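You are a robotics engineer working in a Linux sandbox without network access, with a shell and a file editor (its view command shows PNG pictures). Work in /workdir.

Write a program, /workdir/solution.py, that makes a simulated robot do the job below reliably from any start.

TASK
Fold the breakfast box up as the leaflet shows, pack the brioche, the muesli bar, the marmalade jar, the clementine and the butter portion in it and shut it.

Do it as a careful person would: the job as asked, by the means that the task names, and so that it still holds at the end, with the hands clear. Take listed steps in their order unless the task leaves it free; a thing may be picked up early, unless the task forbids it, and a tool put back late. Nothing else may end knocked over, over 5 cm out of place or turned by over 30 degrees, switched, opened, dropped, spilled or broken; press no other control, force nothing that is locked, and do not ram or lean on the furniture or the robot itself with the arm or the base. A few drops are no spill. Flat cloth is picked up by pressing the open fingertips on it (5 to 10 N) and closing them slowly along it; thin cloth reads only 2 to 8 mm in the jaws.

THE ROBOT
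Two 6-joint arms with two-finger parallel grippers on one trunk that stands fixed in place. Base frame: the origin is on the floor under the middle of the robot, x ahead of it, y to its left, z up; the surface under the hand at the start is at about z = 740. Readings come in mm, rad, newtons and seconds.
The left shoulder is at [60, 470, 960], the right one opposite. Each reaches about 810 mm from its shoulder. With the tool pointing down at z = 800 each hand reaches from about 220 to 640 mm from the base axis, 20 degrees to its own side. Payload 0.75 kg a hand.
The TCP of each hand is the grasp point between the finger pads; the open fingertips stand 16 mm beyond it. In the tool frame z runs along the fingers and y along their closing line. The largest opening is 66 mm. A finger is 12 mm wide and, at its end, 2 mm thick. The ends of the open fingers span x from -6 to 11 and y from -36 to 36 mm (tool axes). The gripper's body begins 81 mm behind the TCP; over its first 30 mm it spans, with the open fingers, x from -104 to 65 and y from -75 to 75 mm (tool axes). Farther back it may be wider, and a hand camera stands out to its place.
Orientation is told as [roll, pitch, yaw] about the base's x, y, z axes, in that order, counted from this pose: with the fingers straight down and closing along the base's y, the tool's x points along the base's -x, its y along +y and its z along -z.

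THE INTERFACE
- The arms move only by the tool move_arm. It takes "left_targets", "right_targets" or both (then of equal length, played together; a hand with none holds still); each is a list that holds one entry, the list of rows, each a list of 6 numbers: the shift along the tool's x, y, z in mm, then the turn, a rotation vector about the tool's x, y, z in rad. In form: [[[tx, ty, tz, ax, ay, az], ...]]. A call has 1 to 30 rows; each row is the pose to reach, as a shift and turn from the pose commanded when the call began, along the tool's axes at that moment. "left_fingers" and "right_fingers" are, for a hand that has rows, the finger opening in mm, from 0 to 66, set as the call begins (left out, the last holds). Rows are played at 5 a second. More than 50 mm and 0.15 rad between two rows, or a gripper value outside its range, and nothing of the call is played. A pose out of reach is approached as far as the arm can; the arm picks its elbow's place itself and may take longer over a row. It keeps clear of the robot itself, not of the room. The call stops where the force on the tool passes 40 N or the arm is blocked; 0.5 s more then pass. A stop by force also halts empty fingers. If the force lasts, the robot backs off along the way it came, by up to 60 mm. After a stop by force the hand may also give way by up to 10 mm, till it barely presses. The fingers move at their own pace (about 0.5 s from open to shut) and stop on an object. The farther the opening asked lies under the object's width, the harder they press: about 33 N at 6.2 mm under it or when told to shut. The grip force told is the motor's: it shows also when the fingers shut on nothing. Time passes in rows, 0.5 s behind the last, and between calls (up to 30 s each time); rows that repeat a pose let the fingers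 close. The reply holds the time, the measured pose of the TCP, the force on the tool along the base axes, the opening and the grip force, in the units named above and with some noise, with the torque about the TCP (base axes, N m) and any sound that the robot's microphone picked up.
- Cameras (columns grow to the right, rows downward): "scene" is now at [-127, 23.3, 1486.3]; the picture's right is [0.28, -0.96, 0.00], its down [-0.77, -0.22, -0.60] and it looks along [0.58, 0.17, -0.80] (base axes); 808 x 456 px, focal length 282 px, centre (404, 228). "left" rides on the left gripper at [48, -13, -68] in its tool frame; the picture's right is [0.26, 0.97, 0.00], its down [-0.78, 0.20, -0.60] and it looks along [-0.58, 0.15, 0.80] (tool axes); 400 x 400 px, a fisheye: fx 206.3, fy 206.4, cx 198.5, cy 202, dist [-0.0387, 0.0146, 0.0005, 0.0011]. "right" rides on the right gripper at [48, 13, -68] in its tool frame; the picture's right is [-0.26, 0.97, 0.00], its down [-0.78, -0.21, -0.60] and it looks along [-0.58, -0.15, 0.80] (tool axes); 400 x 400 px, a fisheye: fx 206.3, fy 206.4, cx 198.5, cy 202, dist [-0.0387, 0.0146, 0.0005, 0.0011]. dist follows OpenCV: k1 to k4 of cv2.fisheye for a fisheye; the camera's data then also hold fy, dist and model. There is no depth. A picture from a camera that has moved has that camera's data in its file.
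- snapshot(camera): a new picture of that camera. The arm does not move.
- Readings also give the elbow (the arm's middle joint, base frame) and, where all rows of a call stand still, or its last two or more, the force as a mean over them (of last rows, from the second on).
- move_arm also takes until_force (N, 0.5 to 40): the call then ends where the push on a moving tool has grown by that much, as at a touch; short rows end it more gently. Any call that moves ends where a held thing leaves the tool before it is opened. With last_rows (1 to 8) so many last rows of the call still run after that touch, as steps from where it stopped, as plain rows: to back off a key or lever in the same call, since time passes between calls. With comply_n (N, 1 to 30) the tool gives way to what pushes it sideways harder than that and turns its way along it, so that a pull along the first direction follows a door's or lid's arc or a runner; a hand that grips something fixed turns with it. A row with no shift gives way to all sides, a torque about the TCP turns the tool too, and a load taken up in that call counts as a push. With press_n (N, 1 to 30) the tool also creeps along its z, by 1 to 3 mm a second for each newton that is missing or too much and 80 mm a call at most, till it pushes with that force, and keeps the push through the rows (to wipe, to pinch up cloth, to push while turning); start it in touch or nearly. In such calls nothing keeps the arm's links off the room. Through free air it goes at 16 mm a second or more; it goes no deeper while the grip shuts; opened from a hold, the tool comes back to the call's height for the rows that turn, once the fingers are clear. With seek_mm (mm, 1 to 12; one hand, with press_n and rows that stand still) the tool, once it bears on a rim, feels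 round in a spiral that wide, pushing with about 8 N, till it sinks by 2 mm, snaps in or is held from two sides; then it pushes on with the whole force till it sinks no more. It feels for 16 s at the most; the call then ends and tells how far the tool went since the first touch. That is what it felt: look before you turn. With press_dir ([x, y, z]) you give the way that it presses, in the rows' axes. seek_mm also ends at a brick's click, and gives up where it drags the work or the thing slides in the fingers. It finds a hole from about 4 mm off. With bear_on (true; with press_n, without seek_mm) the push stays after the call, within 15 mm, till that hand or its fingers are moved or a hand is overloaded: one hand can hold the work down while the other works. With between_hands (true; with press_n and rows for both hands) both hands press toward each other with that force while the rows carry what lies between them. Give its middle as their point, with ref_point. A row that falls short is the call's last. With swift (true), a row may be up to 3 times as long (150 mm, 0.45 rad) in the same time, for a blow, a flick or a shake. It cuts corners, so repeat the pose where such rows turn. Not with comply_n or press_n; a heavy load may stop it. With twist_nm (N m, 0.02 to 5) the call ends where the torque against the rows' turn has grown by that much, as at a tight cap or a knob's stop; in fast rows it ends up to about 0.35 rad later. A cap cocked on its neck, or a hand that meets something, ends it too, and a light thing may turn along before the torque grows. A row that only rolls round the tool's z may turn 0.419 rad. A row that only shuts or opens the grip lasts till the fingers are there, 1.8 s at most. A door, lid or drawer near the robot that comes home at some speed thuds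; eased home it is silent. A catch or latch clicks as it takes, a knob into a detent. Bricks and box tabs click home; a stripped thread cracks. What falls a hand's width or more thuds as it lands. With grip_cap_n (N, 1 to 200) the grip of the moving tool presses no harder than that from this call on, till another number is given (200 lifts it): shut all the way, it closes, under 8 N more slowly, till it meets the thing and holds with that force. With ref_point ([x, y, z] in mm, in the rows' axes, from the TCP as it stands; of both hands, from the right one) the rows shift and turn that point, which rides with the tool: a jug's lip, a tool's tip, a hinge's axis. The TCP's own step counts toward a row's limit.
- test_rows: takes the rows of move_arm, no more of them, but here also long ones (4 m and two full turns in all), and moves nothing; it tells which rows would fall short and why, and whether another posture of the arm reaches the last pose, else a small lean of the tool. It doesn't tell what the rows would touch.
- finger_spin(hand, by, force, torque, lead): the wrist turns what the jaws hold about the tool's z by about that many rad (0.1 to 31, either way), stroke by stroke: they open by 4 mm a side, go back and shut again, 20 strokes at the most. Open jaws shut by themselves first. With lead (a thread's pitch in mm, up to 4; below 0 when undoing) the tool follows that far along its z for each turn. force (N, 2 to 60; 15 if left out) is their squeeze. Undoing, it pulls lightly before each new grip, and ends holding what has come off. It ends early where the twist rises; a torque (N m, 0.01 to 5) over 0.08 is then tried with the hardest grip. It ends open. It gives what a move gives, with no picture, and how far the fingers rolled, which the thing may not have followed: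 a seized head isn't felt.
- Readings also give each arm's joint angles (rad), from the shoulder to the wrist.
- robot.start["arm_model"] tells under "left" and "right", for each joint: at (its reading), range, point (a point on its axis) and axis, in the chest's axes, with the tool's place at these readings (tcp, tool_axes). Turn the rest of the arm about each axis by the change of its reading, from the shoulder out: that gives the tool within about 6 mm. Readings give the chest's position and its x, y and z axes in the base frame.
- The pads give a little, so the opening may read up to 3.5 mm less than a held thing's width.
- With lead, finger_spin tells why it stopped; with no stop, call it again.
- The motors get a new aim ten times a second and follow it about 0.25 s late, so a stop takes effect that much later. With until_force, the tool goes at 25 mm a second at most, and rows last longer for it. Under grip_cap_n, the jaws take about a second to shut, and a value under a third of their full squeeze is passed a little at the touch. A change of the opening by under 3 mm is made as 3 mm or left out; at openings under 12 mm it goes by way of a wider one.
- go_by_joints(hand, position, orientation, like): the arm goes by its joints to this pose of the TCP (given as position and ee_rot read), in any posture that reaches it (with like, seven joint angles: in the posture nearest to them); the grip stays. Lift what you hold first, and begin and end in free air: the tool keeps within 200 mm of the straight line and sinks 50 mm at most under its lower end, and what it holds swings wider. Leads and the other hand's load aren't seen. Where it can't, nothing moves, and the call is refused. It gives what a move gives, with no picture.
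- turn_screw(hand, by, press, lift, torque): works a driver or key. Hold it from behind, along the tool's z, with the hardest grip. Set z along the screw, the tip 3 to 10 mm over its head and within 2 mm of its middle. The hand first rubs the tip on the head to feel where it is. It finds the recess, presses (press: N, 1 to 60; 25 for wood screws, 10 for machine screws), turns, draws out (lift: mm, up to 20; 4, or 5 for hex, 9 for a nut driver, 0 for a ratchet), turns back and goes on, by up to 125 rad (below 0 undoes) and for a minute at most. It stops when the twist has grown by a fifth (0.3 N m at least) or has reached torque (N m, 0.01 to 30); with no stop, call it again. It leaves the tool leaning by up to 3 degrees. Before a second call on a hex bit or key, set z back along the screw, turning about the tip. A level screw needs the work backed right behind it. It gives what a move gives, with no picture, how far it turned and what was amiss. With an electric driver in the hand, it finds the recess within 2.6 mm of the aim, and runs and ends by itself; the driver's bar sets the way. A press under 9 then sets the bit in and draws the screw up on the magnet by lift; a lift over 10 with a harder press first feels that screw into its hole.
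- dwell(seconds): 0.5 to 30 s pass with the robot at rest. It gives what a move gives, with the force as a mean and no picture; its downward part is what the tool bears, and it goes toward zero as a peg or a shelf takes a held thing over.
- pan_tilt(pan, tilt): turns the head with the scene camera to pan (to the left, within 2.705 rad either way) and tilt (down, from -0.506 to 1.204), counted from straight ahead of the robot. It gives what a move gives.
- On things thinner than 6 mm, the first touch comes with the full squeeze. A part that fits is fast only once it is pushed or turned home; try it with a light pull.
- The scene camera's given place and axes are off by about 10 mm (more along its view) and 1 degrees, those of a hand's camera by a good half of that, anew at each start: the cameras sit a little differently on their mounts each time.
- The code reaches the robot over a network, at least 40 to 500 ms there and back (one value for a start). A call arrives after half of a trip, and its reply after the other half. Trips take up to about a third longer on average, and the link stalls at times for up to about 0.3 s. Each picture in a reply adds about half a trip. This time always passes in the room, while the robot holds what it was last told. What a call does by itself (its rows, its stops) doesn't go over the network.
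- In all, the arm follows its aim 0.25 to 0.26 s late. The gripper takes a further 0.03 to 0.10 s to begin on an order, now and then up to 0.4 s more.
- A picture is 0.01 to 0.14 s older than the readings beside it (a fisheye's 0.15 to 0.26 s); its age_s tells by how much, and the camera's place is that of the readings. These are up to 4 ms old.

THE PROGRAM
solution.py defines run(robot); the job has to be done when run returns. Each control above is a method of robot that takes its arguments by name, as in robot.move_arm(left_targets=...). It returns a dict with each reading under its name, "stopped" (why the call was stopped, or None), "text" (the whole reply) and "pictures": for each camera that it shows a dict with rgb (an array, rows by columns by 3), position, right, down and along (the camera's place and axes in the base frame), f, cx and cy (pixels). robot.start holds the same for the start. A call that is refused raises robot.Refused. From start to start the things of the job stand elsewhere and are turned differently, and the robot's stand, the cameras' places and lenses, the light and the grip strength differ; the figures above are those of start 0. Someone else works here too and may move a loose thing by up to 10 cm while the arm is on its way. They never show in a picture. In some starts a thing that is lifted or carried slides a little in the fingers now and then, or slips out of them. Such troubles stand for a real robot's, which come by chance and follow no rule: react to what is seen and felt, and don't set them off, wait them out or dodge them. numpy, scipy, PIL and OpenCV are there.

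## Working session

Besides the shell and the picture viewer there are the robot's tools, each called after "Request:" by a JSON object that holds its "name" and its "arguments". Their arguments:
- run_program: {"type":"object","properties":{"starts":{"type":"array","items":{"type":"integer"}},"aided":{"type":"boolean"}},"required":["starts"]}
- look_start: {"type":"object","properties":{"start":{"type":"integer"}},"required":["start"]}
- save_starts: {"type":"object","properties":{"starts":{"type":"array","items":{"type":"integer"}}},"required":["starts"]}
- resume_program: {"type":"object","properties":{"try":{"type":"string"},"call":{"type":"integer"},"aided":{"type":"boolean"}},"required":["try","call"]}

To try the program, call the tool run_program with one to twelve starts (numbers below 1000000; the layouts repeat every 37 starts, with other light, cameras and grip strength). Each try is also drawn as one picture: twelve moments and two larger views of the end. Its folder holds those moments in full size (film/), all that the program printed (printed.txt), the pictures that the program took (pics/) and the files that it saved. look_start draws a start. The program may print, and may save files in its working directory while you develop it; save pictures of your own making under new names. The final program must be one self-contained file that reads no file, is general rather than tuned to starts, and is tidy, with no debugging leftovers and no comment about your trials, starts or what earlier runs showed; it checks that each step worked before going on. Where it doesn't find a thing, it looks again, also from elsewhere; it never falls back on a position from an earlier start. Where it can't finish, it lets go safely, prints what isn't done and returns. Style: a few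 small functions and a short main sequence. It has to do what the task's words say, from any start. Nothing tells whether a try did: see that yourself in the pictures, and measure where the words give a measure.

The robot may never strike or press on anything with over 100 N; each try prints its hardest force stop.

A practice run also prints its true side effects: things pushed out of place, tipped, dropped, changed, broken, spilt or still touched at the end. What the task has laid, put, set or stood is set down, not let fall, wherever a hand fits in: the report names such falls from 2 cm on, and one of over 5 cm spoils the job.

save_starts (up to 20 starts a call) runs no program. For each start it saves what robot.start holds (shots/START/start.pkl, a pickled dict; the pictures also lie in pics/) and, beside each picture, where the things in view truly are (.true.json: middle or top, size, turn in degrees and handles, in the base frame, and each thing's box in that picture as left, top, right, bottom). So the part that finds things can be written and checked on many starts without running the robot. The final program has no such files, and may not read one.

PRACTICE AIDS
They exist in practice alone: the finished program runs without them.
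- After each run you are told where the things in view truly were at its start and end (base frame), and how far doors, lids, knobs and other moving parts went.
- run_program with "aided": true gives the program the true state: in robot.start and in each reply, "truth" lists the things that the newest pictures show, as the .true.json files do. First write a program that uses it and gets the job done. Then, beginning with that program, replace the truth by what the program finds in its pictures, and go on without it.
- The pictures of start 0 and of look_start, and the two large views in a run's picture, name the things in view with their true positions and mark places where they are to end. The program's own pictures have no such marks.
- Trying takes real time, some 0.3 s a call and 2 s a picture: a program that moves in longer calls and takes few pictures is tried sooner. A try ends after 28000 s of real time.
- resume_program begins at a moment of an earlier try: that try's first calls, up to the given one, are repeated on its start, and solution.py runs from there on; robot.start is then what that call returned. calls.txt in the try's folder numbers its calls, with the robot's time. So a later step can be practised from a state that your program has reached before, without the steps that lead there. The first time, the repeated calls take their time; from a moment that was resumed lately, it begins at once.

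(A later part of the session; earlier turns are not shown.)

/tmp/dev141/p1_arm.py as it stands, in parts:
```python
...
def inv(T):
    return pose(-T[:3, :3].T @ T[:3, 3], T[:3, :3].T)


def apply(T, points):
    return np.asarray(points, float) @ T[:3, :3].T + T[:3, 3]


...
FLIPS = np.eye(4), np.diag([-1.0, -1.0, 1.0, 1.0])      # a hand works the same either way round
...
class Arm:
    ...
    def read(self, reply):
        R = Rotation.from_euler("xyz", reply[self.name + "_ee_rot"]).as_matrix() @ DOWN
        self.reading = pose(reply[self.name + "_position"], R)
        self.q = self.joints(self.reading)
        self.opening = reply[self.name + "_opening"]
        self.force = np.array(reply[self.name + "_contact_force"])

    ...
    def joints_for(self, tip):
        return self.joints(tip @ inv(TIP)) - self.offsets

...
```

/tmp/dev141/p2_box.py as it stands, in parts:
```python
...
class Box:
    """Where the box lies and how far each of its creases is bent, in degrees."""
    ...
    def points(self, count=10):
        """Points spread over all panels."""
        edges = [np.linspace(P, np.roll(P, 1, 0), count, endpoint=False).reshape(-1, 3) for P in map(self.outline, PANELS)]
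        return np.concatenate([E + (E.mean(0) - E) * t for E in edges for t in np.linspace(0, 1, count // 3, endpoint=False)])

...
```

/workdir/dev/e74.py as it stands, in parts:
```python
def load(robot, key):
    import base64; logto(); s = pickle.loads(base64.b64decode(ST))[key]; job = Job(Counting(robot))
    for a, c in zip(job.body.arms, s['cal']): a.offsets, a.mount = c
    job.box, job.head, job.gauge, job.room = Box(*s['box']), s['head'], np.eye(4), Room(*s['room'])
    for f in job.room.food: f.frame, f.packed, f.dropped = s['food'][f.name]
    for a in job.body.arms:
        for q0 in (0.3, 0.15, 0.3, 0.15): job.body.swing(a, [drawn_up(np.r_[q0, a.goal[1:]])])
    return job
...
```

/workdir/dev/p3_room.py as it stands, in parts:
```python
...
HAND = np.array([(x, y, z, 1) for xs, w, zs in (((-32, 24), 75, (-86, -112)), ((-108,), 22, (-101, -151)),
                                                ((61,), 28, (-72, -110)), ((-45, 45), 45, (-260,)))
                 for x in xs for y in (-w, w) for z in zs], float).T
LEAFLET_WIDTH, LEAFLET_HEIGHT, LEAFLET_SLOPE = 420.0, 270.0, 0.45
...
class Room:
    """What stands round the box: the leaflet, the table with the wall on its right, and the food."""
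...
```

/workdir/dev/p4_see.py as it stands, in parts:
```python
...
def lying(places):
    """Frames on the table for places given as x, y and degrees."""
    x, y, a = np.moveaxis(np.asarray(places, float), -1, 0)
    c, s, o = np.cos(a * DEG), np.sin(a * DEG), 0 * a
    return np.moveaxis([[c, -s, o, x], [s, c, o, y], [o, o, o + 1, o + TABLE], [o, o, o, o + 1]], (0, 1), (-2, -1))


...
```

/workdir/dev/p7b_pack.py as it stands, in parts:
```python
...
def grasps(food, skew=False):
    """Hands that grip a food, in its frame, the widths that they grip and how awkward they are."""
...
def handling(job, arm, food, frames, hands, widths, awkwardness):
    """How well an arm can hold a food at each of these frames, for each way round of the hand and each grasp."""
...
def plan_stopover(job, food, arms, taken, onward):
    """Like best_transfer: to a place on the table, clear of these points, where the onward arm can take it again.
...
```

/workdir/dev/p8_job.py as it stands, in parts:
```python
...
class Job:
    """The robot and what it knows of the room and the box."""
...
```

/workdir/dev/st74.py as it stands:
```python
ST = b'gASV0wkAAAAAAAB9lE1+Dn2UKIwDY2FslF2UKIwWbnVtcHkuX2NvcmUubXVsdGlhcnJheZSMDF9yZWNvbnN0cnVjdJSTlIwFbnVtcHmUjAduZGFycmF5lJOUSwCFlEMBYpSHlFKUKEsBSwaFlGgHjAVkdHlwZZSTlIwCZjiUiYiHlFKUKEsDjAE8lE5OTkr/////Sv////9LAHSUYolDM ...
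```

```bash
cd /workdir; cat dev/p8_job.py dev/p9_run.py dev/dbg.py dev/aid.py dev/st74.py dev/e74.py
```

```text
# ---------------------------------------------------------------- the job

def outlooks(arm, target):
    """Varied poses of a hand, well above the table, from which its camera sees the target."""
    way = (target - arm.shoulder)[:2]
    far = np.clip(np.linalg.norm(way) - 30, 420, 610)
    for radius, swing, height, tilt, roll in ((280, 0, 290, (far - 400) / 7, 0), (far - 40, 14, 200, 20, -85),
                                              (far, 0, 110, 25, -20), (far - 40, -12, 200, 20, 60), (far, 0, 230, 45, 145)):
        p = arm.shoulder[:2] + radius * rz(swing * DEG)[:2, :2] @ unit(way)
        yield reaching(arm, (min(p[0], 460), p[1], TABLE + height), tilt) @ pose(R=rz(-roll * DEG))


class Job:
    """The robot and what it knows of the room and the box."""

    def __init__(self, robot):
        self.body, self.room, self.box, self.head, self.creased = Body(robot), None, None, None, []

    def view(self, arm=None):
        if arm is None:
            return View(self.body.picture("scene"), self.head)
        self.body.wait(0.5)
        return View(self.body.picture(arm.name), arm.forward(arm.q + arm.offsets) @ arm.mount)

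    def look(self, arm, ranges={}):
        """Finds the box in the views of a hand and the head. Tells whether it is seen to lie on the table."""
        views = [self.view(arm), self.view()]
        self.box = track(self.box, views, ranges)
        seen, missed = support(self.box, views)
        return missed.sum() < 0.85 * seen.sum()

    def seek(self, food, view, others, middle=(480, 80), span=400):
        """Looks for a food on the table, and in the tray if it was left there, but not at these others. Tells if it is seen."""
        def vacant(points):
            (x, y, _), eye = apply(inv(self.room.table), points).T, view.frame[:3, 3]
            around = (points + grid((-15, 15), (-15, 15), [food.slab[2] / 2])[:, None]).reshape(-1, 3)
            card = np.sort(first_hit(self.box.frames(), eye, around).reshape(4, -1), 0)[1]
            in_sight = np.isinf(card) & (self.room.gap(np.linspace(points, eye, 16)).min(0) > 0)
            in_sight |= food.left_inside & (tray_gap(self.box, points) < -12)
            return in_sight & (x > 0) & (x < TABLE_SIZE[0]) & (y < TABLE_SIZE[1]) & (nearest(others, points) > 8)
        mask = unlike_card(view, self.box) if food.left_inside else 1
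        frame, clearness = find_food(food, view, mask, vacant, middle, span); dbg_food(self, food, view, frame, clearness)
        on_side, fit = find_tipped_jar(view, mask, vacant, middle, span) if "jar" in food.name else (None, 0)
        tipped = fit > max(clearness, 0.45)
        seen = tipped or clearness > (food.clearness if view.distant else 0.28)
        if seen:
            food.tipped, frame = tipped, on_side if tipped else frame
            food.packed = tray_gap(self.box, frame[:3, 3]) < -12
            food.frame = raised(frame, CARD * food.packed)
        return seen

    def locate_food(self, views, foods=None):
        """Finds these foods, or those that aren't packed yet, in as many of these views as it takes."""
        foods, found = foods or self.room.loose, []
        rest = [food for food in self.room.food if food not in foods]
        for view in views:
            for food in foods:
                if food not in found and self.seek(food, view, found + rest):
                    found.append(food)
            if len(found) == len(foods):
                break
        return found

    def overviews(self):
        """Views of the table: by the head, and then by the hands from ever new places."""
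        yield self.view()
        for arm, target in ((self.body.left, (350, 100, TABLE)), (self.body.right, (500, -100, TABLE))):
            for T in outlooks(arm, target):
                self.body.travel(arm, raised(T, 40), 66)
                view = self.view(arm)
                self.body.retire(arm)
                yield view

    def survey(self):
        body = self.body
        body.play({arm: arm.swing([drawn_up(arm.goal), drawn_up(np.eye(6)[0] * 0.15)]) for arm in body.arms}, free=True)
        for pan in (-0.1, -0.5, 0.3):
            body.robot.pan_tilt(pan=pan, tilt=0.85)
            body.wait(0.5)
            scene = self.view()
            blank, clearness = find_blank(scene)
            if clearness > 0.12:
                break
        else:
            raise Trouble("the blank is not to be seen")
        shots = {arm: [] for arm in body.arms}
        for arm in body.arms:
            for T in outlooks(arm, apply(blank, (0, 40, 0))):
                body.swing(arm, [arm.joints_for(T)], 66)
                shots[arm].append((self.view(arm), arm.q, arm.opening))
            body.retire(arm)
        self.box = calibrate(scene, blank, shots); keep(self, shots, scene)
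        self.head, leaflet = scene.frame, find_leaflet(scene)
        self.room = Room(leaflet, find_table(scene, leaflet))
        views = [scene] + [shot[0] for arm in shots for shot in shots[arm]]
        moved = separation(track(self.box, [self.view()], {}).frame, self.box.frame)[0] > 10
        if moved or min(support(self.box, [view])[0].sum() for view in views) < 40:
            raise Trouble("the pictures don't agree on where the blank lies")
        self.locate_food(views)


def stand_clear(job):
    """Lets go with both hands and takes them away, twice over in case one is in the other's way."""
    for arm in job.body.arms[::-1] * 2:
        with suppress(Trouble, job.body.robot.Refused):
            if arm.tip[2, 3] < TABLE + 200:
                let_go(job, arm, min(66, arm.opening + 22))
            job.body.retire(arm)


def attempt(job, step, tries=3):
    """Does a step, beginning anew where it has got to if there is trouble. Tells whether it is done."""
    for _ in range(tries):
        try:
            step(job)
            return True
        except (Trouble, job.body.robot.Refused) as trouble:
            print("Trouble:", trouble)
        stand_clear(job)
        if job.box:
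            job.box = track(job.box, [job.view()], {})
    return False


STEPS = (("find the box and the food", Job.survey), ("fold the sides up", raise_sides), ("fold the ears in", fold_ears),
         ("fold and latch the front wall", fold_front), ("fold the back wall up", raise_back),
         ("fold the lid's wings and flap", fold_lid_edges), ("pack the food", pack), ("shut the lid", shut_lid))


def run(robot):
    job = Job(robot)
    for done, (_, step) in enumerate(STEPS):
        if not attempt(job, step):
            print("Not done:", "; ".join(what for what, _ in STEPS[done:]))
            return
    print("The box is folded, packed and shut.")

# ---- debugging aids
import pickle, json
np.set_printoptions(suppress=True, precision=1, linewidth=200)
SHORT = {'left side':'far','right side':'near','left front ear':'farFE','right front ear':'nearFE','left back ear':'farBE','right back ear':'nearBE','front wall':'front','wall top':'top','inner wall':'inner','back wall':'back','lid':'lid','left lid wing':'farW','right lid wing':'nearW','lid flap':'flap'}
def tbox(truth):
    t = [t for t in truth if t['name'] == 'breakfast box'][0]
    B = pose((t['centre'][0], t['centre'][1], 740), rz((t['yaw'] - 180) * DEG))
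    H = {SHORT[x['name'][14:]]: x for x in truth if x['name'][14:] in SHORT}
    P = [((0, 0), t['centre'])] + [(FLAT[k], x['centre']) for k, x in H.items() if k in FLAT and x['centre'][2] < 746]
    if len(P) > 2:
        f = lambda d: np.r_[np.concatenate([(apply(B @ pose((d[0], d[1], 0), rz(d[2] * DEG)), (*p, 0)) - c)[:2] for p, c in P]), d[2]]
        d = least_squares(f, np.zeros(3), loss='cauchy').x
        B = B @ pose((d[0], d[1], 0), rz(d[2] * DEG))
    return B
FLAT = dict(far=(130.5, 0), near=(-130.5, 0), front=(0, 125.6), back=(0, -125.6), lid=(0, -246.1), flap=(0, -362.7))
def tang(b, k): return ([t['now'] for t in b.reply['truth'] if SHORT.get(t['name'][14:]) == k] + [np.nan])[0]
_seen = {}
def tstate(truth):
    o = ''
    for t in truth or []:
        n = t['name'][14:]
        if t['name'] == 'breakfast box': o += f"box{[int(c) for c in t['centre']]} {(t['yaw'])%360-180:.0f} t{t['tilt']} "
        if n in SHORT and abs(t['now'] - _seen.get(n, 0)) > 1.5: _seen[n] = t['now']; o += f"{SHORT[n]}={t['now']:.0f} "
    return o
def say(b, tag, arm, B):
    r = b.reply; x = [l for l in r['text'].split('\n') if not l.startswith(('left_', 'right_', 'chest', 'head', 'time_s', 'left joints', 'right joints', 'stops so'))]
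    print(f"{tag:8s} tip{apply(inv(B), arm.tip[:3, 3])} aim{apply(inv(B), arm.aim[:3, 3])} F{(B[:3,:3].T @ arm.force).round(0)} o{arm.opening} g{r[arm.name + '_finger_force']} | {tstate(r.get('truth'))}", *x)
def felt(a):
    e = a.joints(a.told) - a.q - a.lead(a.goal); w = 1 / np.array([3, 20, 10, 4, 4, 4])
    A = np.array([a.strain_for(a.q, f) for f in np.eye(3)]).T
    return np.linalg.lstsq(A * w[:, None], e * w, rcond=None)[0]
OFFS = {12: ([-33.8, -2.0, -6.0, 65.3, 43.7, -36.2], [-6.7, -14.1, 17.2, 44.0, -31.2, -35.6]), 26: ([11.8,12.7,-10.5,-54.2,12.2,-47.0], [-7.0,1.6,-10.9,19.2,18.9,-8.0])}
def setup(robot, n):
    b = Body(Counting(robot)); b.left.offsets, b.right.offsets = np.array(OFFS[n]) / 1000
    return b, b.left, b.right
_play = Body.play
def _play2(self, *a, **k):
    ok = _play(self, *a, **k)
    if not ok: print('  !!', *[l[:160] for l in self.reply['text'].split('\n') if 'reach' in l or 'stopped' in l])
    return ok
Body.play = _play2
LONG = dict(farFE='far front ear', nearFE='near front ear', farBE='far back ear', nearBE='near back ear', farW='far wing', nearW='near wing')
_ang = {}; _last = [None]
def truebox(b, look=None):
    tr = b.robot.snapshot(camera=look)['truth'] if look else b.reply['truth']
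    _last[0] = tr
    for t in tr:
        k = SHORT.get(t['name'][14:])
        if k: _ang[LONG.get(k, k)] = t['now']
    return Box(tbox(tr), {**dict.fromkeys(PANELS, 0.0), **_ang})
def rp(b, tag, arm):
    e = arm.tip[:3, 3] - arm.aim[:3, 3]
    snd = [l for l in b.reply['text'].split('\n') if 'heard' in l]
    print(tag, f"e{e.round().astype(int)} F{arm.force.round().astype(int)} o{arm.opening:.0f}", tstate(b.reply.get('truth')), *snd)
NCALL = [0]
class Counting:
    def __init__(s, r): s.r = r
    def __getattr__(s, k):
        v = getattr(s.r, k)
        if k in ('start', 'Refused'): return v
        NCALL[0] += 1; return v

import time
SIZES = {'brioche': (115, 52, 34), 'muesli bar': (115, 33, 18), 'marmalade jar': (40, 40, 40), 'clementine': (52, 52, 38), 'butter portion': (44, 32, 16)}
class TF:
    def __init__(s, t): s.frame, s.size = pose(t['centre'], rz(t['yaw'] * DEG)), np.array(SIZES[t['name']], float)
_best = Room.best_frame
def _best2(self, box, tasks, *a):
    t = time.time(); F = _best(self, box, tasks, *a); B = Box(F, box.angles)
    print('frame', place_of(F).round(), 'foot %.1f' % self.footing(box, F[None])[0], [float(round(max(self.ease(a, p(B)) for p in ps), 1)) for a, *ps in tasks], '%.0fs' % (time.time() - t))
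    return F
Room.best_frame = _best2
def adopt(arm, T, force):
    T = T @ max(FLIPS, key=lambda f: (T @ f)[:3, 0] @ arm.tip[:3, 0])
    q = arm.joints_for(T); arm.rows([(q, arm.strain_for(q, force))]); return T
import builtins, traceback, copy
LOG = []; _out = []
def logto():
    f = open('log.txt', 'w', buffering=1); globals()['print'] = lambda *a, **k: builtins.print(*a, file=f, **k)
def pack_view(v):
    return dict({k: x for k, x in v.lens.items() if k != 'rgb'}, png=cv2.imencode('.png', np.asarray(v.lens['rgb']))[1]), v.frame
def unpack_view(p): return View(dict(p[0], rgb=cv2.imdecode(p[0]['png'], 1)), p[1])
_truths = []
def _picture(self, camera):
    r = self.robot.snapshot(camera=camera); _truths.append(r.get('truth') or []); return r['pictures'][camera]
Body.picture = _picture
def true_now(job):
    tr = list({t['name']: t for t in sum(_truths[-2:], [])}.values())
    for t in tr:
        k = SHORT.get(t['name'][14:])
        if k: _ang[LONG.get(k, k)] = t['now']
    F = job.gauge @ tbox(tr) if any(t['name'] == 'breakfast box' for t in tr) else job.box.frame
    return tr, Box(F, {**dict.fromkeys(PANELS, 0.0), **_ang})
_look = Job.look; _view = Job.view; _views = []
def _view2(self, *a, **k):
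    v = _view(self, *a, **k); _views.append(v); del _views[:-2]; return v
Job.view = _view2
AIDED = [False]
def _look2(job, arm, *a, **k):
    pred = (job.box.frame, dict(job.box.angles)); ok = _look(job, arm, *a, **k)
    if not _truths[-1]: print('  look', NCALL[0], place_of(job.box.frame), {n: round(x) for n, x in job.box.angles.items() if abs(x - pred[1][n]) > 2}, ok); return ok
    tr, box = true_now(job); vis = {LONG.get(SHORT[t['name'][14:]], SHORT[t['name'][14:]]) for t in tr if t['name'][14:] in SHORT}
    LOG.append(dict(n=NCALL[0], arm=arm.name, views=[pack_view(v) for v in _views], pred=pred, args=a, true=(box.frame, dict(box.angles)), got=(job.box.frame, dict(job.box.angles)), truth=tr))
    dp = place_of(job.box.frame) - place_of(box.frame); da = {n: (round(job.box.angles[n]), round(box.angles[n])) for n in vis if n not in ('top', 'inner') and abs(job.box.angles[n] - box.angles[n]) > 7}
    print('  look', NCALL[0], tstate(tr), *(['ERR', dp, da] if da or (abs(dp) > (5, 5, 1.5)).any() else []))
    if not ok: print('  !! poor fit')
    return ok
Job.look = _look2
MARKS = {}
def mark(job, name):
    print('==', name, NCALL[0], 't=%.0f' % job.body.reply['time_s'])
    MARKS[name] = copy.deepcopy(dict(n=NCALL[0], arms=[vars(a) for a in job.body.arms], box=(job.box.frame, job.box.angles), head=job.head, gauge=job.gauge, ang=_ang,
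                       room=(job.room.leaflet, job.room.table), food={f.name: (f.frame, f.packed) for f in job.room.food}))
def restore(robot, blob):
    import base64; s = min(pickle.loads(base64.b64decode(blob)), key=lambda s: sum(np.abs(a['reading'][:3, 3] - robot.start[a['name'] + '_position']).sum() for a in s['arms'])); job = Job(Counting(robot)); NCALL[0] = s['n']
    for a, v in zip(job.body.arms, s['arms']): vars(a).update(v); a.read(robot.start)
    job.box, job.head, job.gauge, job.room = Box(*s['box']), s['head'], s['gauge'], Room(*s['room']); _ang.update(s['ang'])
    for f in job.room.food:
        F, p = s['food'].get(f.name, (None, False)); f.frame, f.packed = (F, p) if isinstance(p, bool) else (lying(place_of(F)), False)
    return job
def begin(robot):
    logto()
    if 'STATE' in globals(): return restore(robot, STATE)
    job = Job(Counting(robot)); assert attempt(job, Job.survey); job.gauge = np.eye(4)
    job.truth0 = tr = list({t['name']: t for t in sum(_truths, [])}.values())
    if tr:
        job.gauge = job.box.frame @ inv(tbox(tr))
        print('cal', place_of(job.box.frame) - place_of(tbox(tr)), *[(a.offsets * 1000).round() for a in job.body.arms], place_of(job.room.leaflet), place_of(job.room.table))
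    return job
def steps(job, *ss):
    try:
        for step in ss: mark(job, step.__name__); assert attempt(job, step)
        mark(job, 'end')
    except Exception:
        print(traceback.format_exc()[-700:])
    d = dict(log=LOG, flog=FLOG, marks=MARKS, cal=[(a.offsets, a.mount) for a in job.body.arms], head=job.head, room=(job.room.leaflet, job.room.table), gauge=job.gauge)
    if hasattr(job, 'shots'): d.update(survey=[pack_view(job.scene)] + [pack_view(s[0]) for a in job.shots for s in job.shots[a]], qs=[s[1:] for a in job.shots for s in job.shots[a]], truth0=job.truth0)
    pickle.dump(d, open('log.pkl', 'wb'))
def st(job, tag, arm):
    if not job.body.reply.get('truth'): return rp(job.body, tag, arm)
    b = job.body; tr = b.reply['truth']; C = inv(Box(job.gauge @ tbox(tr)).crease('front'))
    h = apply(C, apply(arm.tip, [(0, s * arm.opening / 2, 0) for s in (-1, 1)])); h = h[np.argsort(-h[:, 0])]
    print(tag, 'out', h[0, ::2].round(), 'in', h[1, ::2].round(), 'o%.0f' % arm.opening, 'e', (C[:3, :3] @ (arm.tip - arm.aim)[:3, 3]).round(), 'F', C[:3, :3] @ felt(arm), 'box', apply(C, job.box.crease('front')[:3, 3])[:2].round(),
          *['%s%.0f' % (k[0] + k[-2:] * ('E' in k), tang(b, k)) for k in ('front', 'top', 'inner', 'far', 'farFE', 'near', 'nearFE')], *[l for l in b.reply['text'].split('\n') if 'heard' in l])
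FLOG = []
def dbg_food(job, food, view, frame, c):
    t = [t for t in _truths[-1] + (sum(_truths, []) if NCALL[0] < 40 else []) if t['name'] == food.name]; e = None
    if t:
        e = place_of(frame) - place_of(getattr(job, 'gauge', np.eye(4)) @ pose(t[0]['centre'], rz(t[0]['yaw'] * DEG))); e[2] = 0 if food.round else (e[2] + 90) % 180 - 90
    if not FLOG or FLOG[-1]['id'] != (id(view), NCALL[0]): FLOG.append(dict(id=(id(view), NCALL[0]), n=NCALL[0], view=pack_view(view), truth=_truths[-1], box=(job.box.frame, dict(job.box.angles)), name=food.name))
    if not view.distant or c < 0.35 or (t and np.abs(e).max() > 10): print('  food', NCALL[0], food.name[:4], 'S' if view.distant else 'H', '%.2f' % c, place_of(frame).round() if e is None else e)
def fp(job, tag, arm, food):
    t = [t for t in job.body.reply.get('truth') or [] if t['name'] == food.name]; o = ''
    if t: c = apply(job.gauge, t[0]['centre']); o = 'hand%s box%s yaw%.0f tilt%s' % (apply(inv(arm.tip), c).round(), apply(inv(job.box.frame), c).round(), (t[0]['yaw'] - place_of(job.box.frame)[2] + 90) % 180 - 90, t[0]['tilt'])
    rp(job.body, '%s %s g%.1f' % (tag, o, job.body.reply[arm.name + '_finger_force']), arm)
def keep(job, shots, scene): job.shots, job.scene = shots, scene
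ST = b'gASV0wkAAAAAAAB9lE1+Dn2UKIwDY2FslF2UKIwWbnVtcHkuX2NvcmUubXVsdGlhcnJheZSMDF9yZWNvbnN0cnVjdJSTlIwFbnVtcHmUjAduZGFycmF5lJOUSwCFlEMBYpSHlFKUKEsBSwaFlGgHjAVkdHlwZZSTlIwCZjiUiYiHlFKUKEsDjAE8lE5OTkr/////Sv////9LAHSUYolDMD+oB0KwQoW/GPcS7IDEbj8DAHs1CY59v7iiWo5pgZ4/RkECQMgPST9WvMF6IFOlv5R0lGJoBmgJSwCFlGgLh5RSlChLAUsESwSGlGgTiUOA91X471dk0D/XzaMgcsnovxkR7J9IgeK/Wj+jh6VoRkDMl0gOue7uP1hESx7CFco/H7GRp1ncwz8+Uqfu5N0wwPLyXMuCKmO/hybAJc8o47/BnKkuWqHpP4W8EPLnPlLAAAAAAAAAAAAAAAAAAAAAAAAAAAAAAAAAAAAAAAAA8D+UdJRihpRoBmgJSwCFlGgLh5RSlChLAUsGhZRoE4lDMG+cL8uR1oM/PVyTHjZKML+kY3pDbVphvxwIeROZGZm/2yoZGFGig7+4n6WcK+epv5R0lGJoBmgJSwCFlGgLh5RSlChLAUsESwSGlGgTiUOAKlIyDjBl0L/iVWePZ+3ovze91j2LUOK/kF7IEmLpREADJZ2XHe7uPx5ZcBdlSsu/DRyrGa47wr+fNVU7cxwhQNJmFzUgqIa/DcDXXrre4r9onbugfdfpP7xGBjsYyU/AAAAAAAAAAAAAAAAAAAAAAAAAAAAAAAAAAAAAAAAA8D+UdJRihpRljANib3iUaAZoCUsAhZRoC4eUUpQoSwFLBEsEhpRoEIwCZjiUiYiHlFKUKEsDaBROTk5K/////0r/////SwB0lGKJQ4Cg9MIK47HvPxLKyNVWosE/AAAAAAAAAIB+lOca/otzQBLKyNVWosG/oPTCCuOx7z8AAAAAAAAAgALIRVHh+1zAAAAAAAAAAIAAAAAAAAAAgAAAAAAAAPA/AAAAAAAgh0AAAAAAAAAAgAAAAAAAAACAAAAAAAAAAIAAAAAAAADwP5R0lGJ9lCiMBWZsb29ylEcAAAAAAAAAAIwFZnJvbnSURwAAAAAAAAAAjAN0b3CURwAAAAAAAAAAjAVpbm5lcpRHAAAAAAAAAACMBGJhY2uURwAAAAAAAAAAjANsaWSURwAAAAAAAAAAjARmbGFwlEcAAAAAAAAAAIwDZmFylGgEjAZzY2FsYXKUk5RoM0MI1H6OvqsoVUCUhpRSlIwIZmFyIHdpbmeURwAAAAAAAAAAjA1mYXIgZnJvbnQgZWFylEcAAAAAAAAAAIwMZmFyIGJhY2sgZWFylEcAAAAAAAAAAIwEbmVhcpRHAAAAAAAAAACMCW5lYXIgd2luZ5RHAAAAAAAAAACMDm5lYXIgZnJvbnQgZWFylEcAAAAAAAAAAIwNbmVhciBiYWNrIGVhcpRHAAAAAAAAAAB1hpSMBGhlYWSUaAZoCUsAhZRoC4eUUpQoSwFLBEsEhpRoE4lDgPcjVKUANLe/gXEv4IQE6L8nezQoNfLkP5seKSKR51vADw4UUUPe77+r37Yjk9ixP5EisrWqra2/h+v8/BT7EcCsvn/n3mZhv0zw7fopB+W/p9aFQfUe6L/XLllq7SSXQAAAAAAAAAAAAAAAAAAAAAAAAAAAAAAAAAAAAAAAAPA/lHSUYowEcm9vbZRoBmgJSwCFlGgLh5RSlChLAUsESwSGlGgTiUOAFxyBjIuD7z+Jcwt+GjrGvwAAAAAAAAAAcRzHcRyHgECJcwt+GjrGPxccgYyLg+8/AAAAAAAAAADHcRzHcbx1wAAAAAAAAAAAAAAAAAAAAAAAAAAAAADwPwAAAAAAIIdAAAAAAAAAAAAAAAAAAAAAAAAAAAAAAAAAAAAAAAAA8D+UdJRiaAZoCUsAhZRoC4eUUpQoSwFLBEsEhpRoE4lDgMq0qST7/O8/1xt8uDjMmz8AAAAAAAAAgHIcx3Ecx1NA1xt8uDjMm7/KtKkk+/zvPwAAAAAAAACAOY7jOI6DisAAAAAAAAAAgAAAAAAAAACAAAAAAAAA8D8AAAAAACCHQAAAAAAAAACAAAAAAAAAAIAAAAAAAAAAgAAAAAAAAPA/lHSUYoaUjARmb29klH2UKIwKbXVlc2xpIGJhcpRoBmgJSwCFlGgLh5RSlChLAUsESwSGlGgziUOAAAAAAAAA8D8AAAAAAAAAAAAAAAAAAAAAx3Ecx3FccUAAAAAAAAAAAAAAAAAAAPA/AAAAAAAAAACX0F5Ce6lyQAAAAAAAAAAAAAAAAAAAAAAAAAAAAADwPwAAAAAAIIdAAAAAAAAAAAAAAAAAAAAAAAAAAAAAAAAAA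AAAAAAA8D+UdJRiiYmHlIwOYnV0dGVyIHBvcnRpb26UaAZoCUsAhZRoC4eUUpQoSwFLBEsEhpRoM4lDgIdgMaPk9cI/bLawTKCl7z8AAAAAAAAAAMdxHMdxLIBAbLawTKCl77+HYDGj5PXCPwAAAAAAAAAAtJfQXkILcEAAAAAAAAAAAAAAAAAAAAAAAAAAAAAA8D8AAAAAACCHQAAAAAAAAAAAAAAAAAAAAAAAAAAAAAAAAAAAAAAAAPA/lHSUYomJh5SMCmNsZW1lbnRpbmWUaAZoCUsAhZRoC4eUUpQoSwFLBEsEhpRoM4lDgAAAAAAAAPA/AAAAAAAAAAAAAAAAAAAAAI7jOI7j2HlAAAAAAAAAAAAAAAAAAADwPwAAAAAAAAAAmNBeQnupZ0AAAAAAAAAAAAAAAAAAAAAAAAAAAAAA8D8AAAAAACCHQAAAAAAAAAAAAAAAAAAAAAAAAAAAAAAAAAAAAAAAAPA/lHSUYomJh5SMDW1hcm1hbGFkZSBqYXKUaAZoCUsAhZRoC4eUUpQoSwFLBEsEhpRoM4lDgAAAAAAAAPA/AAAAAAAAAAAAAAAAAAAAALSX0F5Ci4NAAAAAAAAAAAAAAAAAAADwPwAAAAAAAAAAtJfQXkJ7U8AAAAAAAAAAAAAAAAAAAAAAAAAAAAAA8D8AAAAAACCHQAAAAAAAAAAAAAAAAAAAAAAAAAAAAAAAAAAAAAAAAPA/lHSUYomJh5SMB2JyaW9jaGWUaAZoCUsAhZRoC4eUUpQoSwFLBEsEhpRoM4lDgKc0R+9QvOo/EYU12pOV4b8AAAAAAAAAAGkvob2EXoBAEYU12pOV4T+nNEfvULzqPwAAAAAAAAAAcRzHcRxnYUAAAAAAAAAAAAAAAAAAAAAAAAAAAAAA8D8AAAAAACCHQAAAAAAAAAAAAAAAAAAAAAAAAAAAAAAAAAAAAAAAAPA/lHSUYomJh5R1dXMu'
def load(robot, key):
    import base64; logto(); s = pickle.loads(base64.b64decode(ST))[key]; job = Job(Counting(robot))
    for a, c in zip(job.body.arms, s['cal']): a.offsets, a.mount = c
    job.box, job.head, job.gauge, job.room = Box(*s['box']), s['head'], np.eye(4), Room(*s['room'])
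    for f in job.room.food: f.frame, f.packed, f.dropped = s['food'][f.name]
    for a in job.body.arms:
        for q0 in (0.3, 0.15, 0.3, 0.15): job.body.swing(a, [drawn_up(np.r_[q0, a.goal[1:]])])
    return job
_ft = find_tipped_jar
def find_tipped_jar(view, *a):
    F, c = _ft(view, *a); print('    side', NCALL[0], 'S' if view.distant else 'H', place_of(F).round(), '%.2f' % c, '| up', UPC[0]); return F, c
UPC = [0]
def dbg_food(job, food, view, frame, c): UPC[0] = '%s %.2f' % (frame[:2, 3].round(), c)
def fetch(job):
    body, jar = job.body, job.room.food[3]; planner = partial(plan_stopover, taken=job.box.points(), onward=body.left)
    for _ in range(5):
        job.locate_food([job.view()]); score, arm, *_ = planner(job, jar, body.arms); print('plan', score, jar.tipped)
        if score < 0.1: free_up(job, jar); jar.misses += 1; print('leaflet', place_of(job.room.leaflet)); continue
        ok = transfer(job, jar, arm, planner); body.retire(arm); job.locate_food([job.view()]); print('moved', ok, arm.name, jar.tipped)
        if ok and not jar.tipped: return
def trial(job):
    body, jar = job.body, job.room.food[3]; arm = body.left
    fetch(job)
    for place in ((400, 290, -150), (400, 290, 20), (560, 20, 50), (400, 290, 100)):
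        def lay(job, food, arms):
            T = lying((*food.frame[:2, 3], np.arctan2(*(arm.shoulder - food.frame[:3, 3])[1::-1]) / DEG + 60))
            hand = T @ backed(pose(22 * UP, ry(45 * DEG) @ DOWN), -8)
            return 1, arm, inv(food.frame) @ T @ inv(ON_SIDE) @ inv(T) @ hand, 40, T @ ON_SIDE @ inv(T) @ food.frame
        print('== lay', transfer(job, jar, arm, lay)); body.retire(arm); job.locate_food([job.view()])
        print('== turn', place, transfer(job, jar, arm, lambda job, food, arms: best_transfer(job, food, arms, [lying(place)]))); body.retire(arm)
        fetch(job)
def run(robot):
    steps(load(robot, 3710), trial)
```

```bash
cd /workdir; cat runs/151_start3710/log.txt | head -60; ls runs/151_start3710 runs/151_start3710/pics | head -40; grep -n "def find_leaflet" -A28 dev/p4_see.py; cat dev/rep.py
```

```text
== trial 8 t=383
    side 9 S [ 630. -105.   68.] 0.32 | up [625. -78.] 0.89
plan -1.473490153956116 False
leaflet [ 528.9 -347.8   10. ]
    side 11 S [ 630. -105.   68.] 0.32 | up [625. -78.] 0.89
plan -1.473490153956116 False
leaflet [ 553.3 -334.4    5.3]
    side 17 S [ 630. -105.   68.] 0.32 | up [625. -78.] 0.89
plan -0.08949694049387481 False
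leaflet [ 553.3 -334.4    5.3]
    side 19 S [ 630. -105.   68.] 0.32 | up [625. -78.] 0.89
plan -0.08949694049387481 False
leaflet [ 553.3 -334.4    5.3]
    side 21 S [ 630. -105.   68.] 0.33 | up [625. -78.] 0.89
plan -0.08949694049387481 False
leaflet [ 553.3 -334.4    5.3]
    side 25 H [ 491. -212.  115.] 0.00 | up [ 490. -214.] 0.00
    side 28 H [ 491. -212.  115.] 0.00 | up [ 490. -214.] 0.00
    side 31 H [ 491. -212.  115.] 0.00 | up [ 490. -214.] 0.00
    side 34 H [ 491. -212.  115.] 0.00 | up [ 490. -214.] 0.00
== lay 0
    side 36 S [ 630. -105.   68.] 0.32 | up [625. -78.] 0.89
== turn (400, 290, -150) 0
    side 38 S [ 630. -105.   68.] 0.32 | up [625. -78.] 0.89
plan -0.08949694049387481 False
leaflet [ 553.3 -334.4    5.3]
    side 40 S [ 630. -105.   68.] 0.32 | up [625. -78.] 0.89
plan -0.08949694049387481 False
leaflet [ 553.3 -334.4    5.3]
    side 42 S [ 630. -105.   68.] 0.32 | up [625. -78.] 0.89
plan -0.08949694049387481 False
leaflet [ 553.3 -334.4    5.3]
    side 44 S [ 630. -105.   68.] 0.32 | up [625. -78.] 0.89
plan -0.08949694049387481 False
leaflet [ 553.3 -334.4    5.3]
    side 46 S [ 630. -105.   68.] 0.32 | up [625. -78.] 0.89
plan -0.08949694049387481 False
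leaflet [ 553.3 -334.4    5.3]
    side 50 H [ 491. -212.  115.] 0.00 | up [ 490. -214.] 0.00
    side 53 H [ 491. -212.  115.] 0.00 | up [ 490. -214.] 0.00
    side 56 H [ 491. -212.  115.] 0.00 | up [ 490. -214.] 0.00
    side 59 H [ 491. -212.  115.] 0.00 | up [ 490. -214.] 0.00
== lay 0
    side 61 S [620. -80.   0.] 0.25 | up [625. -78.] 0.89
== turn (400, 290, 20) 0
    side 63 S [ 630. -105.   68.] 0.32 | up [625. -78.] 0.89
plan -0.08949694049387481 False
leaflet [ 553.3 -334.4    5.3]
    side 65 S [ 630. -105.   68.] 0.32 | up [625. -78.] 0.89
plan -0.08949694049387481 False
leaflet [ 553.3 -334.4    5.3]
    side 67 S [ 630. -105.   68.] 0.32 | up [625. -78.] 0.89
plan -0.08949694049387481 False
leaflet [ 553.3 -334.4    5.3]
    side 69 S [ 630. -105.   68.] 0.32 | up [625. -78.] 0.89
plan -0.08949694049387481 False
leaflet [ 553.3 -334.4    5.3]
    side 71 S [ 630. -105.   68.] 0.32 | up [625. -78.] 0.89
plan -0.08949694049387481 False
leaflet [ 553.3 -334.4    5.3]
runs/151_start3710:
calls.txt
film
film.png
log.pkl
log.txt
pics
printed.txt
solution.py

runs/151_start3710/pics:
206_scene.json
206_scene.png
215_scene.json
215_scene.png
217_scene.json
217_scene.png
221_scene.json
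221_scene.png
223_scene.json
223_scene.png
225_scene.json
225_scene.png
227_scene.json
227_scene.png
231_left.json
231_left.png
234_left.json
234_left.png
238_left.json
238_left.png
241_left.json
241_left.png
243_scene.json
243_scene.png
245_scene.json
245_scene.png
247_scene.json
247_scene.png
249_scene.json
188:def find_leaflet(view):
189-    """The frame at the foot of the leaflet, from its ten brown drawings."""
190-    def on_sheet(*rows):
191-        return np.array([(s * 0.5, y, s * 0.866) for s, ys in rows for y in ys])
192-    columns = (-154, -51, 51, 154)
193-    drawings = on_sheet((50, (-120, -102, -84, 84, 102, 120)), (146, columns), (233, columns))
194-    gaps = on_sheet((50, (-185, -20, 20, 185)), (100, columns), (192, columns), (280, columns))
195-    brown = cv2.GaussianBlur(view.brown, (0, 0), 2)
196-
197-    def score(places):
198-        inner, outer = (sample(brown, view.project(spread(places, points))) for points in (drawings, gaps))
199-        paper = np.median(outer, 1, keepdims=True)
200-        return np.minimum(inner - paper, 0.4).mean(1) - np.abs(outer - paper).mean(1)
201-    return lying(search(score, (700, -150, 0), (250, 600, 30), (20, 20, 6))[0])
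202-
203-
204-def find_table(view, leaflet):
205-    """The frame at the near right corner of the table, from its other edges and the dark floor that may show before it."""
206-    depth, width = TABLE_SIZE
207-    sides = [(np.linspace((150, y, 0), (depth - 30, y, 0), 16), (0, way, 0)) for y, way in ((width, 1), (0, -1))]
208-    sides.append((np.linspace((depth, 30, 0), (depth, width - 30, 0), 35), (1.5, 0, 0)))
209-    rims = [np.concatenate([points + d * np.array(out) for points, out in sides]) for d in (-14, 10)]
210-    sheet = [(LEAFLET_SLOPE * z, s * (LEAFLET_WIDTH / 2 + 20), z) for s in (-1, 1) for z in (0, LEAFLET_HEIGHT + 15)[::s]]
211-    tone = cv2.GaussianBlur(view.tone, (0, 0), 1.5)
212-    cv2.fillConvexPoly(tone, view.project(apply(leaflet, sheet)).astype(np.int32), [np.nan] * 3)
213-    strip = grid(range(235, 400, 10), range(-600, 1, 50), [TABLE], [1])
214-    red, _, blue = sample(view.tone, view.project(strip[:, :3])).T
215-    light = 1.0 * (blue > blue.max() - 0.35) - (red < red.max() - 0.8)
216-
import sys, glob, json, pickle, os, re
src = ''.join(open(f'/workdir/dev/{p}.py').read() for p in 'p1_arm p2_box p2b_food p3_room p4_see p5_fold p6_front p7_lid p7b_pack p8_job p9_run'.split())
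exec(src); dbg_food = rp = st = fp = lambda *a: None
np.set_printoptions(suppress=True, precision=1, linewidth=200)
class Replay(Job):
    def __init__(s, run):
        s.dir = f'/workdir/runs/{run}/pics/'; start = pickle.load(open('/workdir/shots/84/start.pkl', 'rb'))
        s.arms = {n: Arm(n, start) for n in ('left', 'right')}
        s.given = {n: inv(a.reading) @ View(start['pictures'][n]).frame for n, a in s.arms.items()}
        s.files = {int(os.path.basename(f).split('_')[0]): f for f in glob.glob(s.dir + '*.png') if '/000_' not in f}; s.ns = sorted(s.files)
        cache = s.dir + '../cal.pkl'
        if not os.path.exists(cache):
            first = [n for n in s.ns if 'left' in s.files[n]][0]
            scene = View(s.pic([n for n in s.ns if n < first][-1])); blank, _ = find_blank(scene); shots = {}
            for name, arm in s.arms.items():
                shots[arm] = [(View(s.pic(n)), s.q(n), 66.) for n in s.ns if name in s.files[n]][:5]
            box = calibrate(scene, blank, shots)
            pickle.dump((box.frame, scene.frame, find_leaflet(scene), find_table(scene, find_leaflet(scene)), [(a.offsets, a.mount) for a in s.arms.values()]), open(cache, 'wb'))
        F, s.head, lf, tb, cal = pickle.load(open(cache, 'rb')); s.box, s.room = Box(F), Room(lf, tb)
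        for a, c in zip(s.arms.values(), cal): a.offsets, a.mount = c
    def name(s, n): return s.files[n][:-4].split('_')[-1]
    def pic(s, n): return dict(json.load(open(s.files[n][:-3] + 'json')), rgb=cv2.imread(s.files[n])[..., ::-1].copy())
    def q(s, n): return s.arms[s.name(n)].joints(View(s.pic(n)).frame @ inv(s.given[s.name(n)]))
    def tip(s, n): return s.arms[s.name(n)].tip_at(s.q(n))
    def v(s, n):
        if s.name(n) == 'scene': return View(s.pic(n), s.head)
        a = s.arms[s.name(n)]; return View(s.pic(n), a.forward(s.q(n) + a.offsets) @ a.mount)
def overlay(view, boxes, k=2):
    im = cv2.resize(np.asarray(view.lens['rgb']), None, fx=k, fy=k, interpolation=cv2.INTER_CUBIC)
    for b, c in zip(boxes, ((0, 255, 0), (255, 0, 0), (0, 80, 255))):
        P = (view.project(contours(b, view)[2]) + .5) * k - .5
        for p in P: cv2.circle(im, tuple(np.clip(p, -9, 5000).round().astype(int).tolist()), 1, c, -1)
    if 'dist' not in view.lens:
        x, y = np.clip(P.mean(0).astype(int) - 250, 0, np.array(im.shape[1::-1]) - 500); im = im[y:y + 500, x:x + 500]
    return cv2.resize(im, (500, 500), interpolation=cv2.INTER_AREA)
def show(*ims): cv2.imwrite('/tmp/o.png', np.hstack(ims)[..., ::-1])
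exec(open(sys.argv[1]).read()) if len(sys.argv) > 1 else exec(sys.stdin.read())
```

```bash
cd /workdir; grep -n "^def \|^class " dev/p4_see.py; sed -n '/^def likeness/,$p' dev/p4_see.py | head -120; cat /tmp/m139.py; cat /tmp/carries.py
```

```text
12:class View:
42:def sample(image, pixels):
50:def grid(*axes):
54:def lying(places):
61:def place_of(frame):
65:def spread(places, points):
70:def search(score, middle, span, step, rounds=3):
80:def strongest(strength, pixels, least):
89:def finger_points(opening):
95:def match_fingers(view, mount, opening, reach):
103:def rim_points():
119:def carried(frames, vectors, shift=1):
123:def first_hit(frames, eye, points):
135:def contours(box, view):
150:def match_card(view, box, reach):
162:def misfit(view, frame, points, found, normals):
166:def solve(errors, x, spreads, scale):
176:def find_blank(view):
188:def find_leaflet(view):
204:def find_table(view, leaflet):
224:def find_mount(arm, shots):
237:def calibrate(scene, blank, shots):
267:def shift_box(box, views, span):
284:def fit_box(box, views, doubts, reaches):
301:def support(box, views):
312:def likeliest(boxes, views):
317:def track(box, views, ranges):
333:def track_lid(box, view):
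340:def likeness(view, colours):
349:def unlike_card(view, box):
357:def find_food(food, view, mask, vacant, middle, span):
372:def find_tipped_jar(view, mask, vacant, middle, span):
def likeness(view, colours):
    """How much each pixel looks like one of these colours, from 0 to 1."""
    table = sample(view.tone, view.project(grid(range(220, 700, 12), range(-200, 400, 12), [TABLE])))
    red, green, blue = np.moveaxis(view.tone - np.median(table[table[:, 2] >= np.sort(table[:, 2])[-50] - 0.2], 0), -1, 0)
    ratios = ((red - green) + 1j * (green - blue))[..., None] / np.array(colours)
    alike = np.interp(np.abs(ratios), (0.3, 0.7, 1.5, 2.6), (0, 1, 1, 0)) * np.exp(-(ratios.imag * np.abs(colours) / 0.11) ** 2)
    return (alike * (ratios.real > 0)).max(-1).astype(np.float32) * (view.rgb.max(-1) > 60)


def unlike_card(view, box):
    """How much each pixel differs from the box's floor, from 0 to 1."""
    floor = sample(view.tone, view.project(apply(box.frame, grid(range(-70, 91, 10), range(-150, 61, 10), [CARD]))))
    brown = floor[:, 0] - floor[:, 2]
    red, green, blue = np.moveaxis(view.tone - np.median(floor[brown >= min(0.3, brown.max())], 0), -1, 0)
    return np.clip((np.linalg.norm([red - green, green - blue, np.maximum(red - 0.08, 0)], axis=0) - 0.11) / 0.04, 0, 1)


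def find_food(food, view, mask, vacant, middle, span):
    """The frame at which a food shows best in a vacant part of the table, and how well it does, from 0 to 1."""
    patches = []
    for slab, colours in food.patches:
        points = grid(*(np.linspace(-1, 1, 5 + side // 5) * (side / 2 + 9) for side in slab[:2]), [0])
        weights = np.clip(-slab_gap(points, *slab) / 4, -1, 1)
        patches.append((likeness(view, colours) * mask, points + UP * slab[2], weights / weights[weights > 0].sum()))

    def score(places):
        fits = [sample(image, view.project(spread(places, points))) @ weights for image, points, weights in patches]
        return np.maximum(fits, 0).prod(0) ** (1 / len(fits)) * vacant(lying(places)[:, :3, 3])
    place, best = search(score, (*middle, 0), (span, span, 0 if food.round else 90), (13, 13, 20), 4)
    return lying(place), best


def find_tipped_jar(view, mask, vacant, middle, span):
    """Like find_food, for the jar lying on its side."""
    radius, height, facing, *weights = JAR_RINGS.repeat(12, 0).T
    spokes = np.array([rz(30 * k * DEG)[0] for k in range(len(radius))])
    points = apply(ON_SIDE, spokes * radius[:, None] + UP * height[:, None])
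    normals = np.where(facing[:, None], UP * facing[:, None], spokes) @ ON_SIDE[:3, :3].T
    images = [likeness(view, colours) * mask for colours in (JAM, [GOLD])]

    def score(places):
        frames, pixels = lying(places), view.project(spread(places, points))
        shown = np.maximum((unit(view.frame[:3, 3] - frames[:, None, :3, 3]) @ frames[:, :3, :3])[:, 0] @ normals.T - 0.2, 0)
        fits = [(sample(image, pixels) * shown) @ w / (shown @ w.clip(0) + 0.1) for image, w in zip(images, weights)]
        return np.maximum(fits, 0).prod(0) ** 0.5 * vacant(frames[:, :3, 3])
    place, best = search(score, (*middle, 0), (span, span, 180), (10, 10, 45), 4)
    return lying(place), best
import cv2, numpy as np, glob, sys, json
run=sys.argv[1]
ims=[]
for d in sorted(glob.glob(f'/workdir/runs/{run}_start*')):
    fs=sorted(glob.glob(d+'/pics/*_scene.png'), key=lambda f:int(f.split('/')[-1].split('_')[0]))
    print(d,[f.split('/')[-1][:4] for f in fs[-4:]])
    for f in (fs[-2],fs[-1]):
        im=cv2.imread(f)[170:380,230:600]
        im=cv2.resize(im,(480,272),interpolation=cv2.INTER_CUBIC)
        cv2.putText(im,d[-3:]+' '+f.split('/')[-1][:4],(3,15),0,.5,(0,0,255)); ims.append(im)
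while len(ims)%4: ims.append(ims[0]*0)
cv2.imwrite('/tmp/o.png',np.vstack([np.hstack(ims[i:i+4]) for i in range(0,len(ims),4)]))
import glob, sys, re
for run in sys.argv[1:]:
  for d in sorted(glob.glob(f'/workdir/runs/{run}_start*')):
    L=[l.split() for l in open(d+'/calls.txt') if re.match(r'\d+ ',l)]
    n=[int(l[0]) for l in L]; t=[float(l[1]) for l in L]; k=[l[3] for l in L]
    dt=[0]+[b-a for a,b in zip(t,t[1:])]
    out=[]
    for i in range(6,len(L)-6):
        if k[i]==k[i-1]==k[i-2]==k[i-3]=='move_arm' and 3.0<dt[i]<5.2 and .55<dt[i-1]<1.75 and 2.5<dt[i-2]<4.2 and 'snapshot' in k[i-6:i-3]:
            j=i+1; s=[]
            while k[j]=='move_arm': s.append(f'{dt[j]:.1f}'); j+=1
            out.append((n[i],s,k[j]))
    ab=[(a,s) for a,s,e in out if e=='snapshot' and (len(s)<4 or float(s[0])<3)]
    print(d[14:],len(out),'grips; cut short:',[(a,' '.join(s)) for a,s in ab])
```

```bash
cd /workdir; cat > /tmp/t_leaf.py <<'E'
import base64
exec(open('/workdir/dev/st74.py').read())
s = pickle.loads(base64.b64decode(ST))[3710]
start = pickle.load(open('/workdir/shots/84/start.pkl', 'rb'))
class R: pass
R.start = start
job = Job(R)
for a, c in zip(job.body.arms, s['cal']): a.offsets, a.mount = c
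job.box, job.head, job.room = Box(*s['box']), s['head'], Room(*s['room'])
for f in job.room.food: f.frame, f.packed, f.dropped = s['food'][f.name]
jar = job.room.food[3]
L0 = job.room.leaflet
def gap(self, points):
    x, y, z = np.moveaxis(apply(inv(self.leaflet), points), -1, 0)
    leaflet = np.maximum(np.maximum(LEAFLET_SLOPE * z - x, np.abs(y) - LEAFLET_WIDTH / 2), z - LEAFLET_HEIGHT)
    return np.minimum(leaflet + SL, apply(inv(self.table), points)[..., 1])
Room.gap = gap
for name, L in (('before', L0), ('after', lying((553.3, -334.4, 5.3)))):
    job.room.leaflet = L
    for SL in (0, 5, 10, 15, 20):
        ways = grasps(jar, True)
        sc = handling(job, job.body.right, jar, jar.frame[None], *ways)
        i = np.unravel_index(sc.argmax(), sc.shape)
        T = jar.frame @ ways[0][i[-1]] @ FLIPS[i[0]]
        print(name, SL, sc.max().round(2), T[:3, 2], job.body.right.joints_for(T), job.room.gap((T @ HAND)[:3].T).round(), plan_stopover(job, jar, job.body.arms, job.box.points(), job.body.left)[0].round(2))
E
python dev/rep.py /tmp/t_leaf.py
```

```text
before 0 -1.46 [-0.2 -0.3 -1. ] [ 0.6  1.4  0.2 -0.1  1.9 -0.4] [ 33.  39. 129. 135.  -8.  -2.  88.  94. 126. 137. 154. 166.  -8.   1.  28.  37. 103. 160.  37.  95.] -1.47
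before 5 -1.17 [ 0.8 -0.2 -0.6] [ 0.8  1.3  0.5 -1.   1.   1.6] [ -5.   4. 131. 140.   9.  18. 145. 153.  29.  46.  69.  86.  56.  69. 106. 119. 136. 160. 151. 182.] -1.36
before 10 -1.13 [ 0.8 -0.1 -0.6] [ 0.8  1.2  0.7 -1.   0.9  1.6] [ -6.   4. 135. 142.   5.  15. 146. 153.  32.  46.  74.  88.  53.  63. 105. 116. 143. 152. 160. 170.] -1.2
before 15 -0.63 [ 0.8 -0.1 -0.6] [ 0.8  1.2  0.7 -1.   0.9  1.6] [ -1.   9. 140. 147.  10.  20. 151. 158.  37.  51.  79.  93.  58.  68. 110. 121. 148. 157. 165. 175.] -0.65
before 20 -0.25 [ 0.8 -0.1 -0.6] [ 0.8  1.2  0.7 -1.   0.9  1.6] [  4.  14. 145. 152.  15.  25. 156. 163.  42.  56.  84.  98.  63.  73. 115. 126. 153. 162. 170. 180.] -0.22
after 0 -0.13 [ 0.8 -0.1 -0.6] [ 0.8  1.2  0.8 -1.1  0.8  1.6] [  4.  31. 120. 124.  16.  43. 126. 130.  19.  47.  62.  70.  27.  41.  82.  87. 180. 164. 199. 183.] -0.08
after 5 0.35 [ 0.8 -0.1 -0.6] [ 0.8  1.2  0.8 -1.1  0.8  1.6] [  9.  36. 125. 129.  21.  48. 131. 135.  24.  52.  67.  75.  32.  46.  87.  92. 185. 169. 204. 188.] 0.45
after 10 0.35 [ 0.8 -0.1 -0.6] [ 0.8  1.2  0.8 -1.1  0.8  1.6] [ 14.  41. 130. 134.  26.  53. 136. 140.  29.  57.  72.  80.  37.  51.  92.  97. 190. 174. 209. 193.] 0.45
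after 15 0.64 [ 0.8  0.  -0.6] [ 0.8  1.1  0.9 -1.2  0.7  1.7] [ 13.  41. 132. 134.  25.  53. 136. 137.  33.  61.  77.  80.  34.  55.  90.  93. 193. 185. 213. 205.] 0.57
after 20 0.68 [ 0.7  0.  -0.7] [ 0.7  1.1  0.9 -0.8  0.7 -1.8] [141. 142.  33.  60. 137. 139.  12.  38.  94. 120.  73. 124.  87.  89.  31.  34. 205. 214. 171. 179.] 0.82
```

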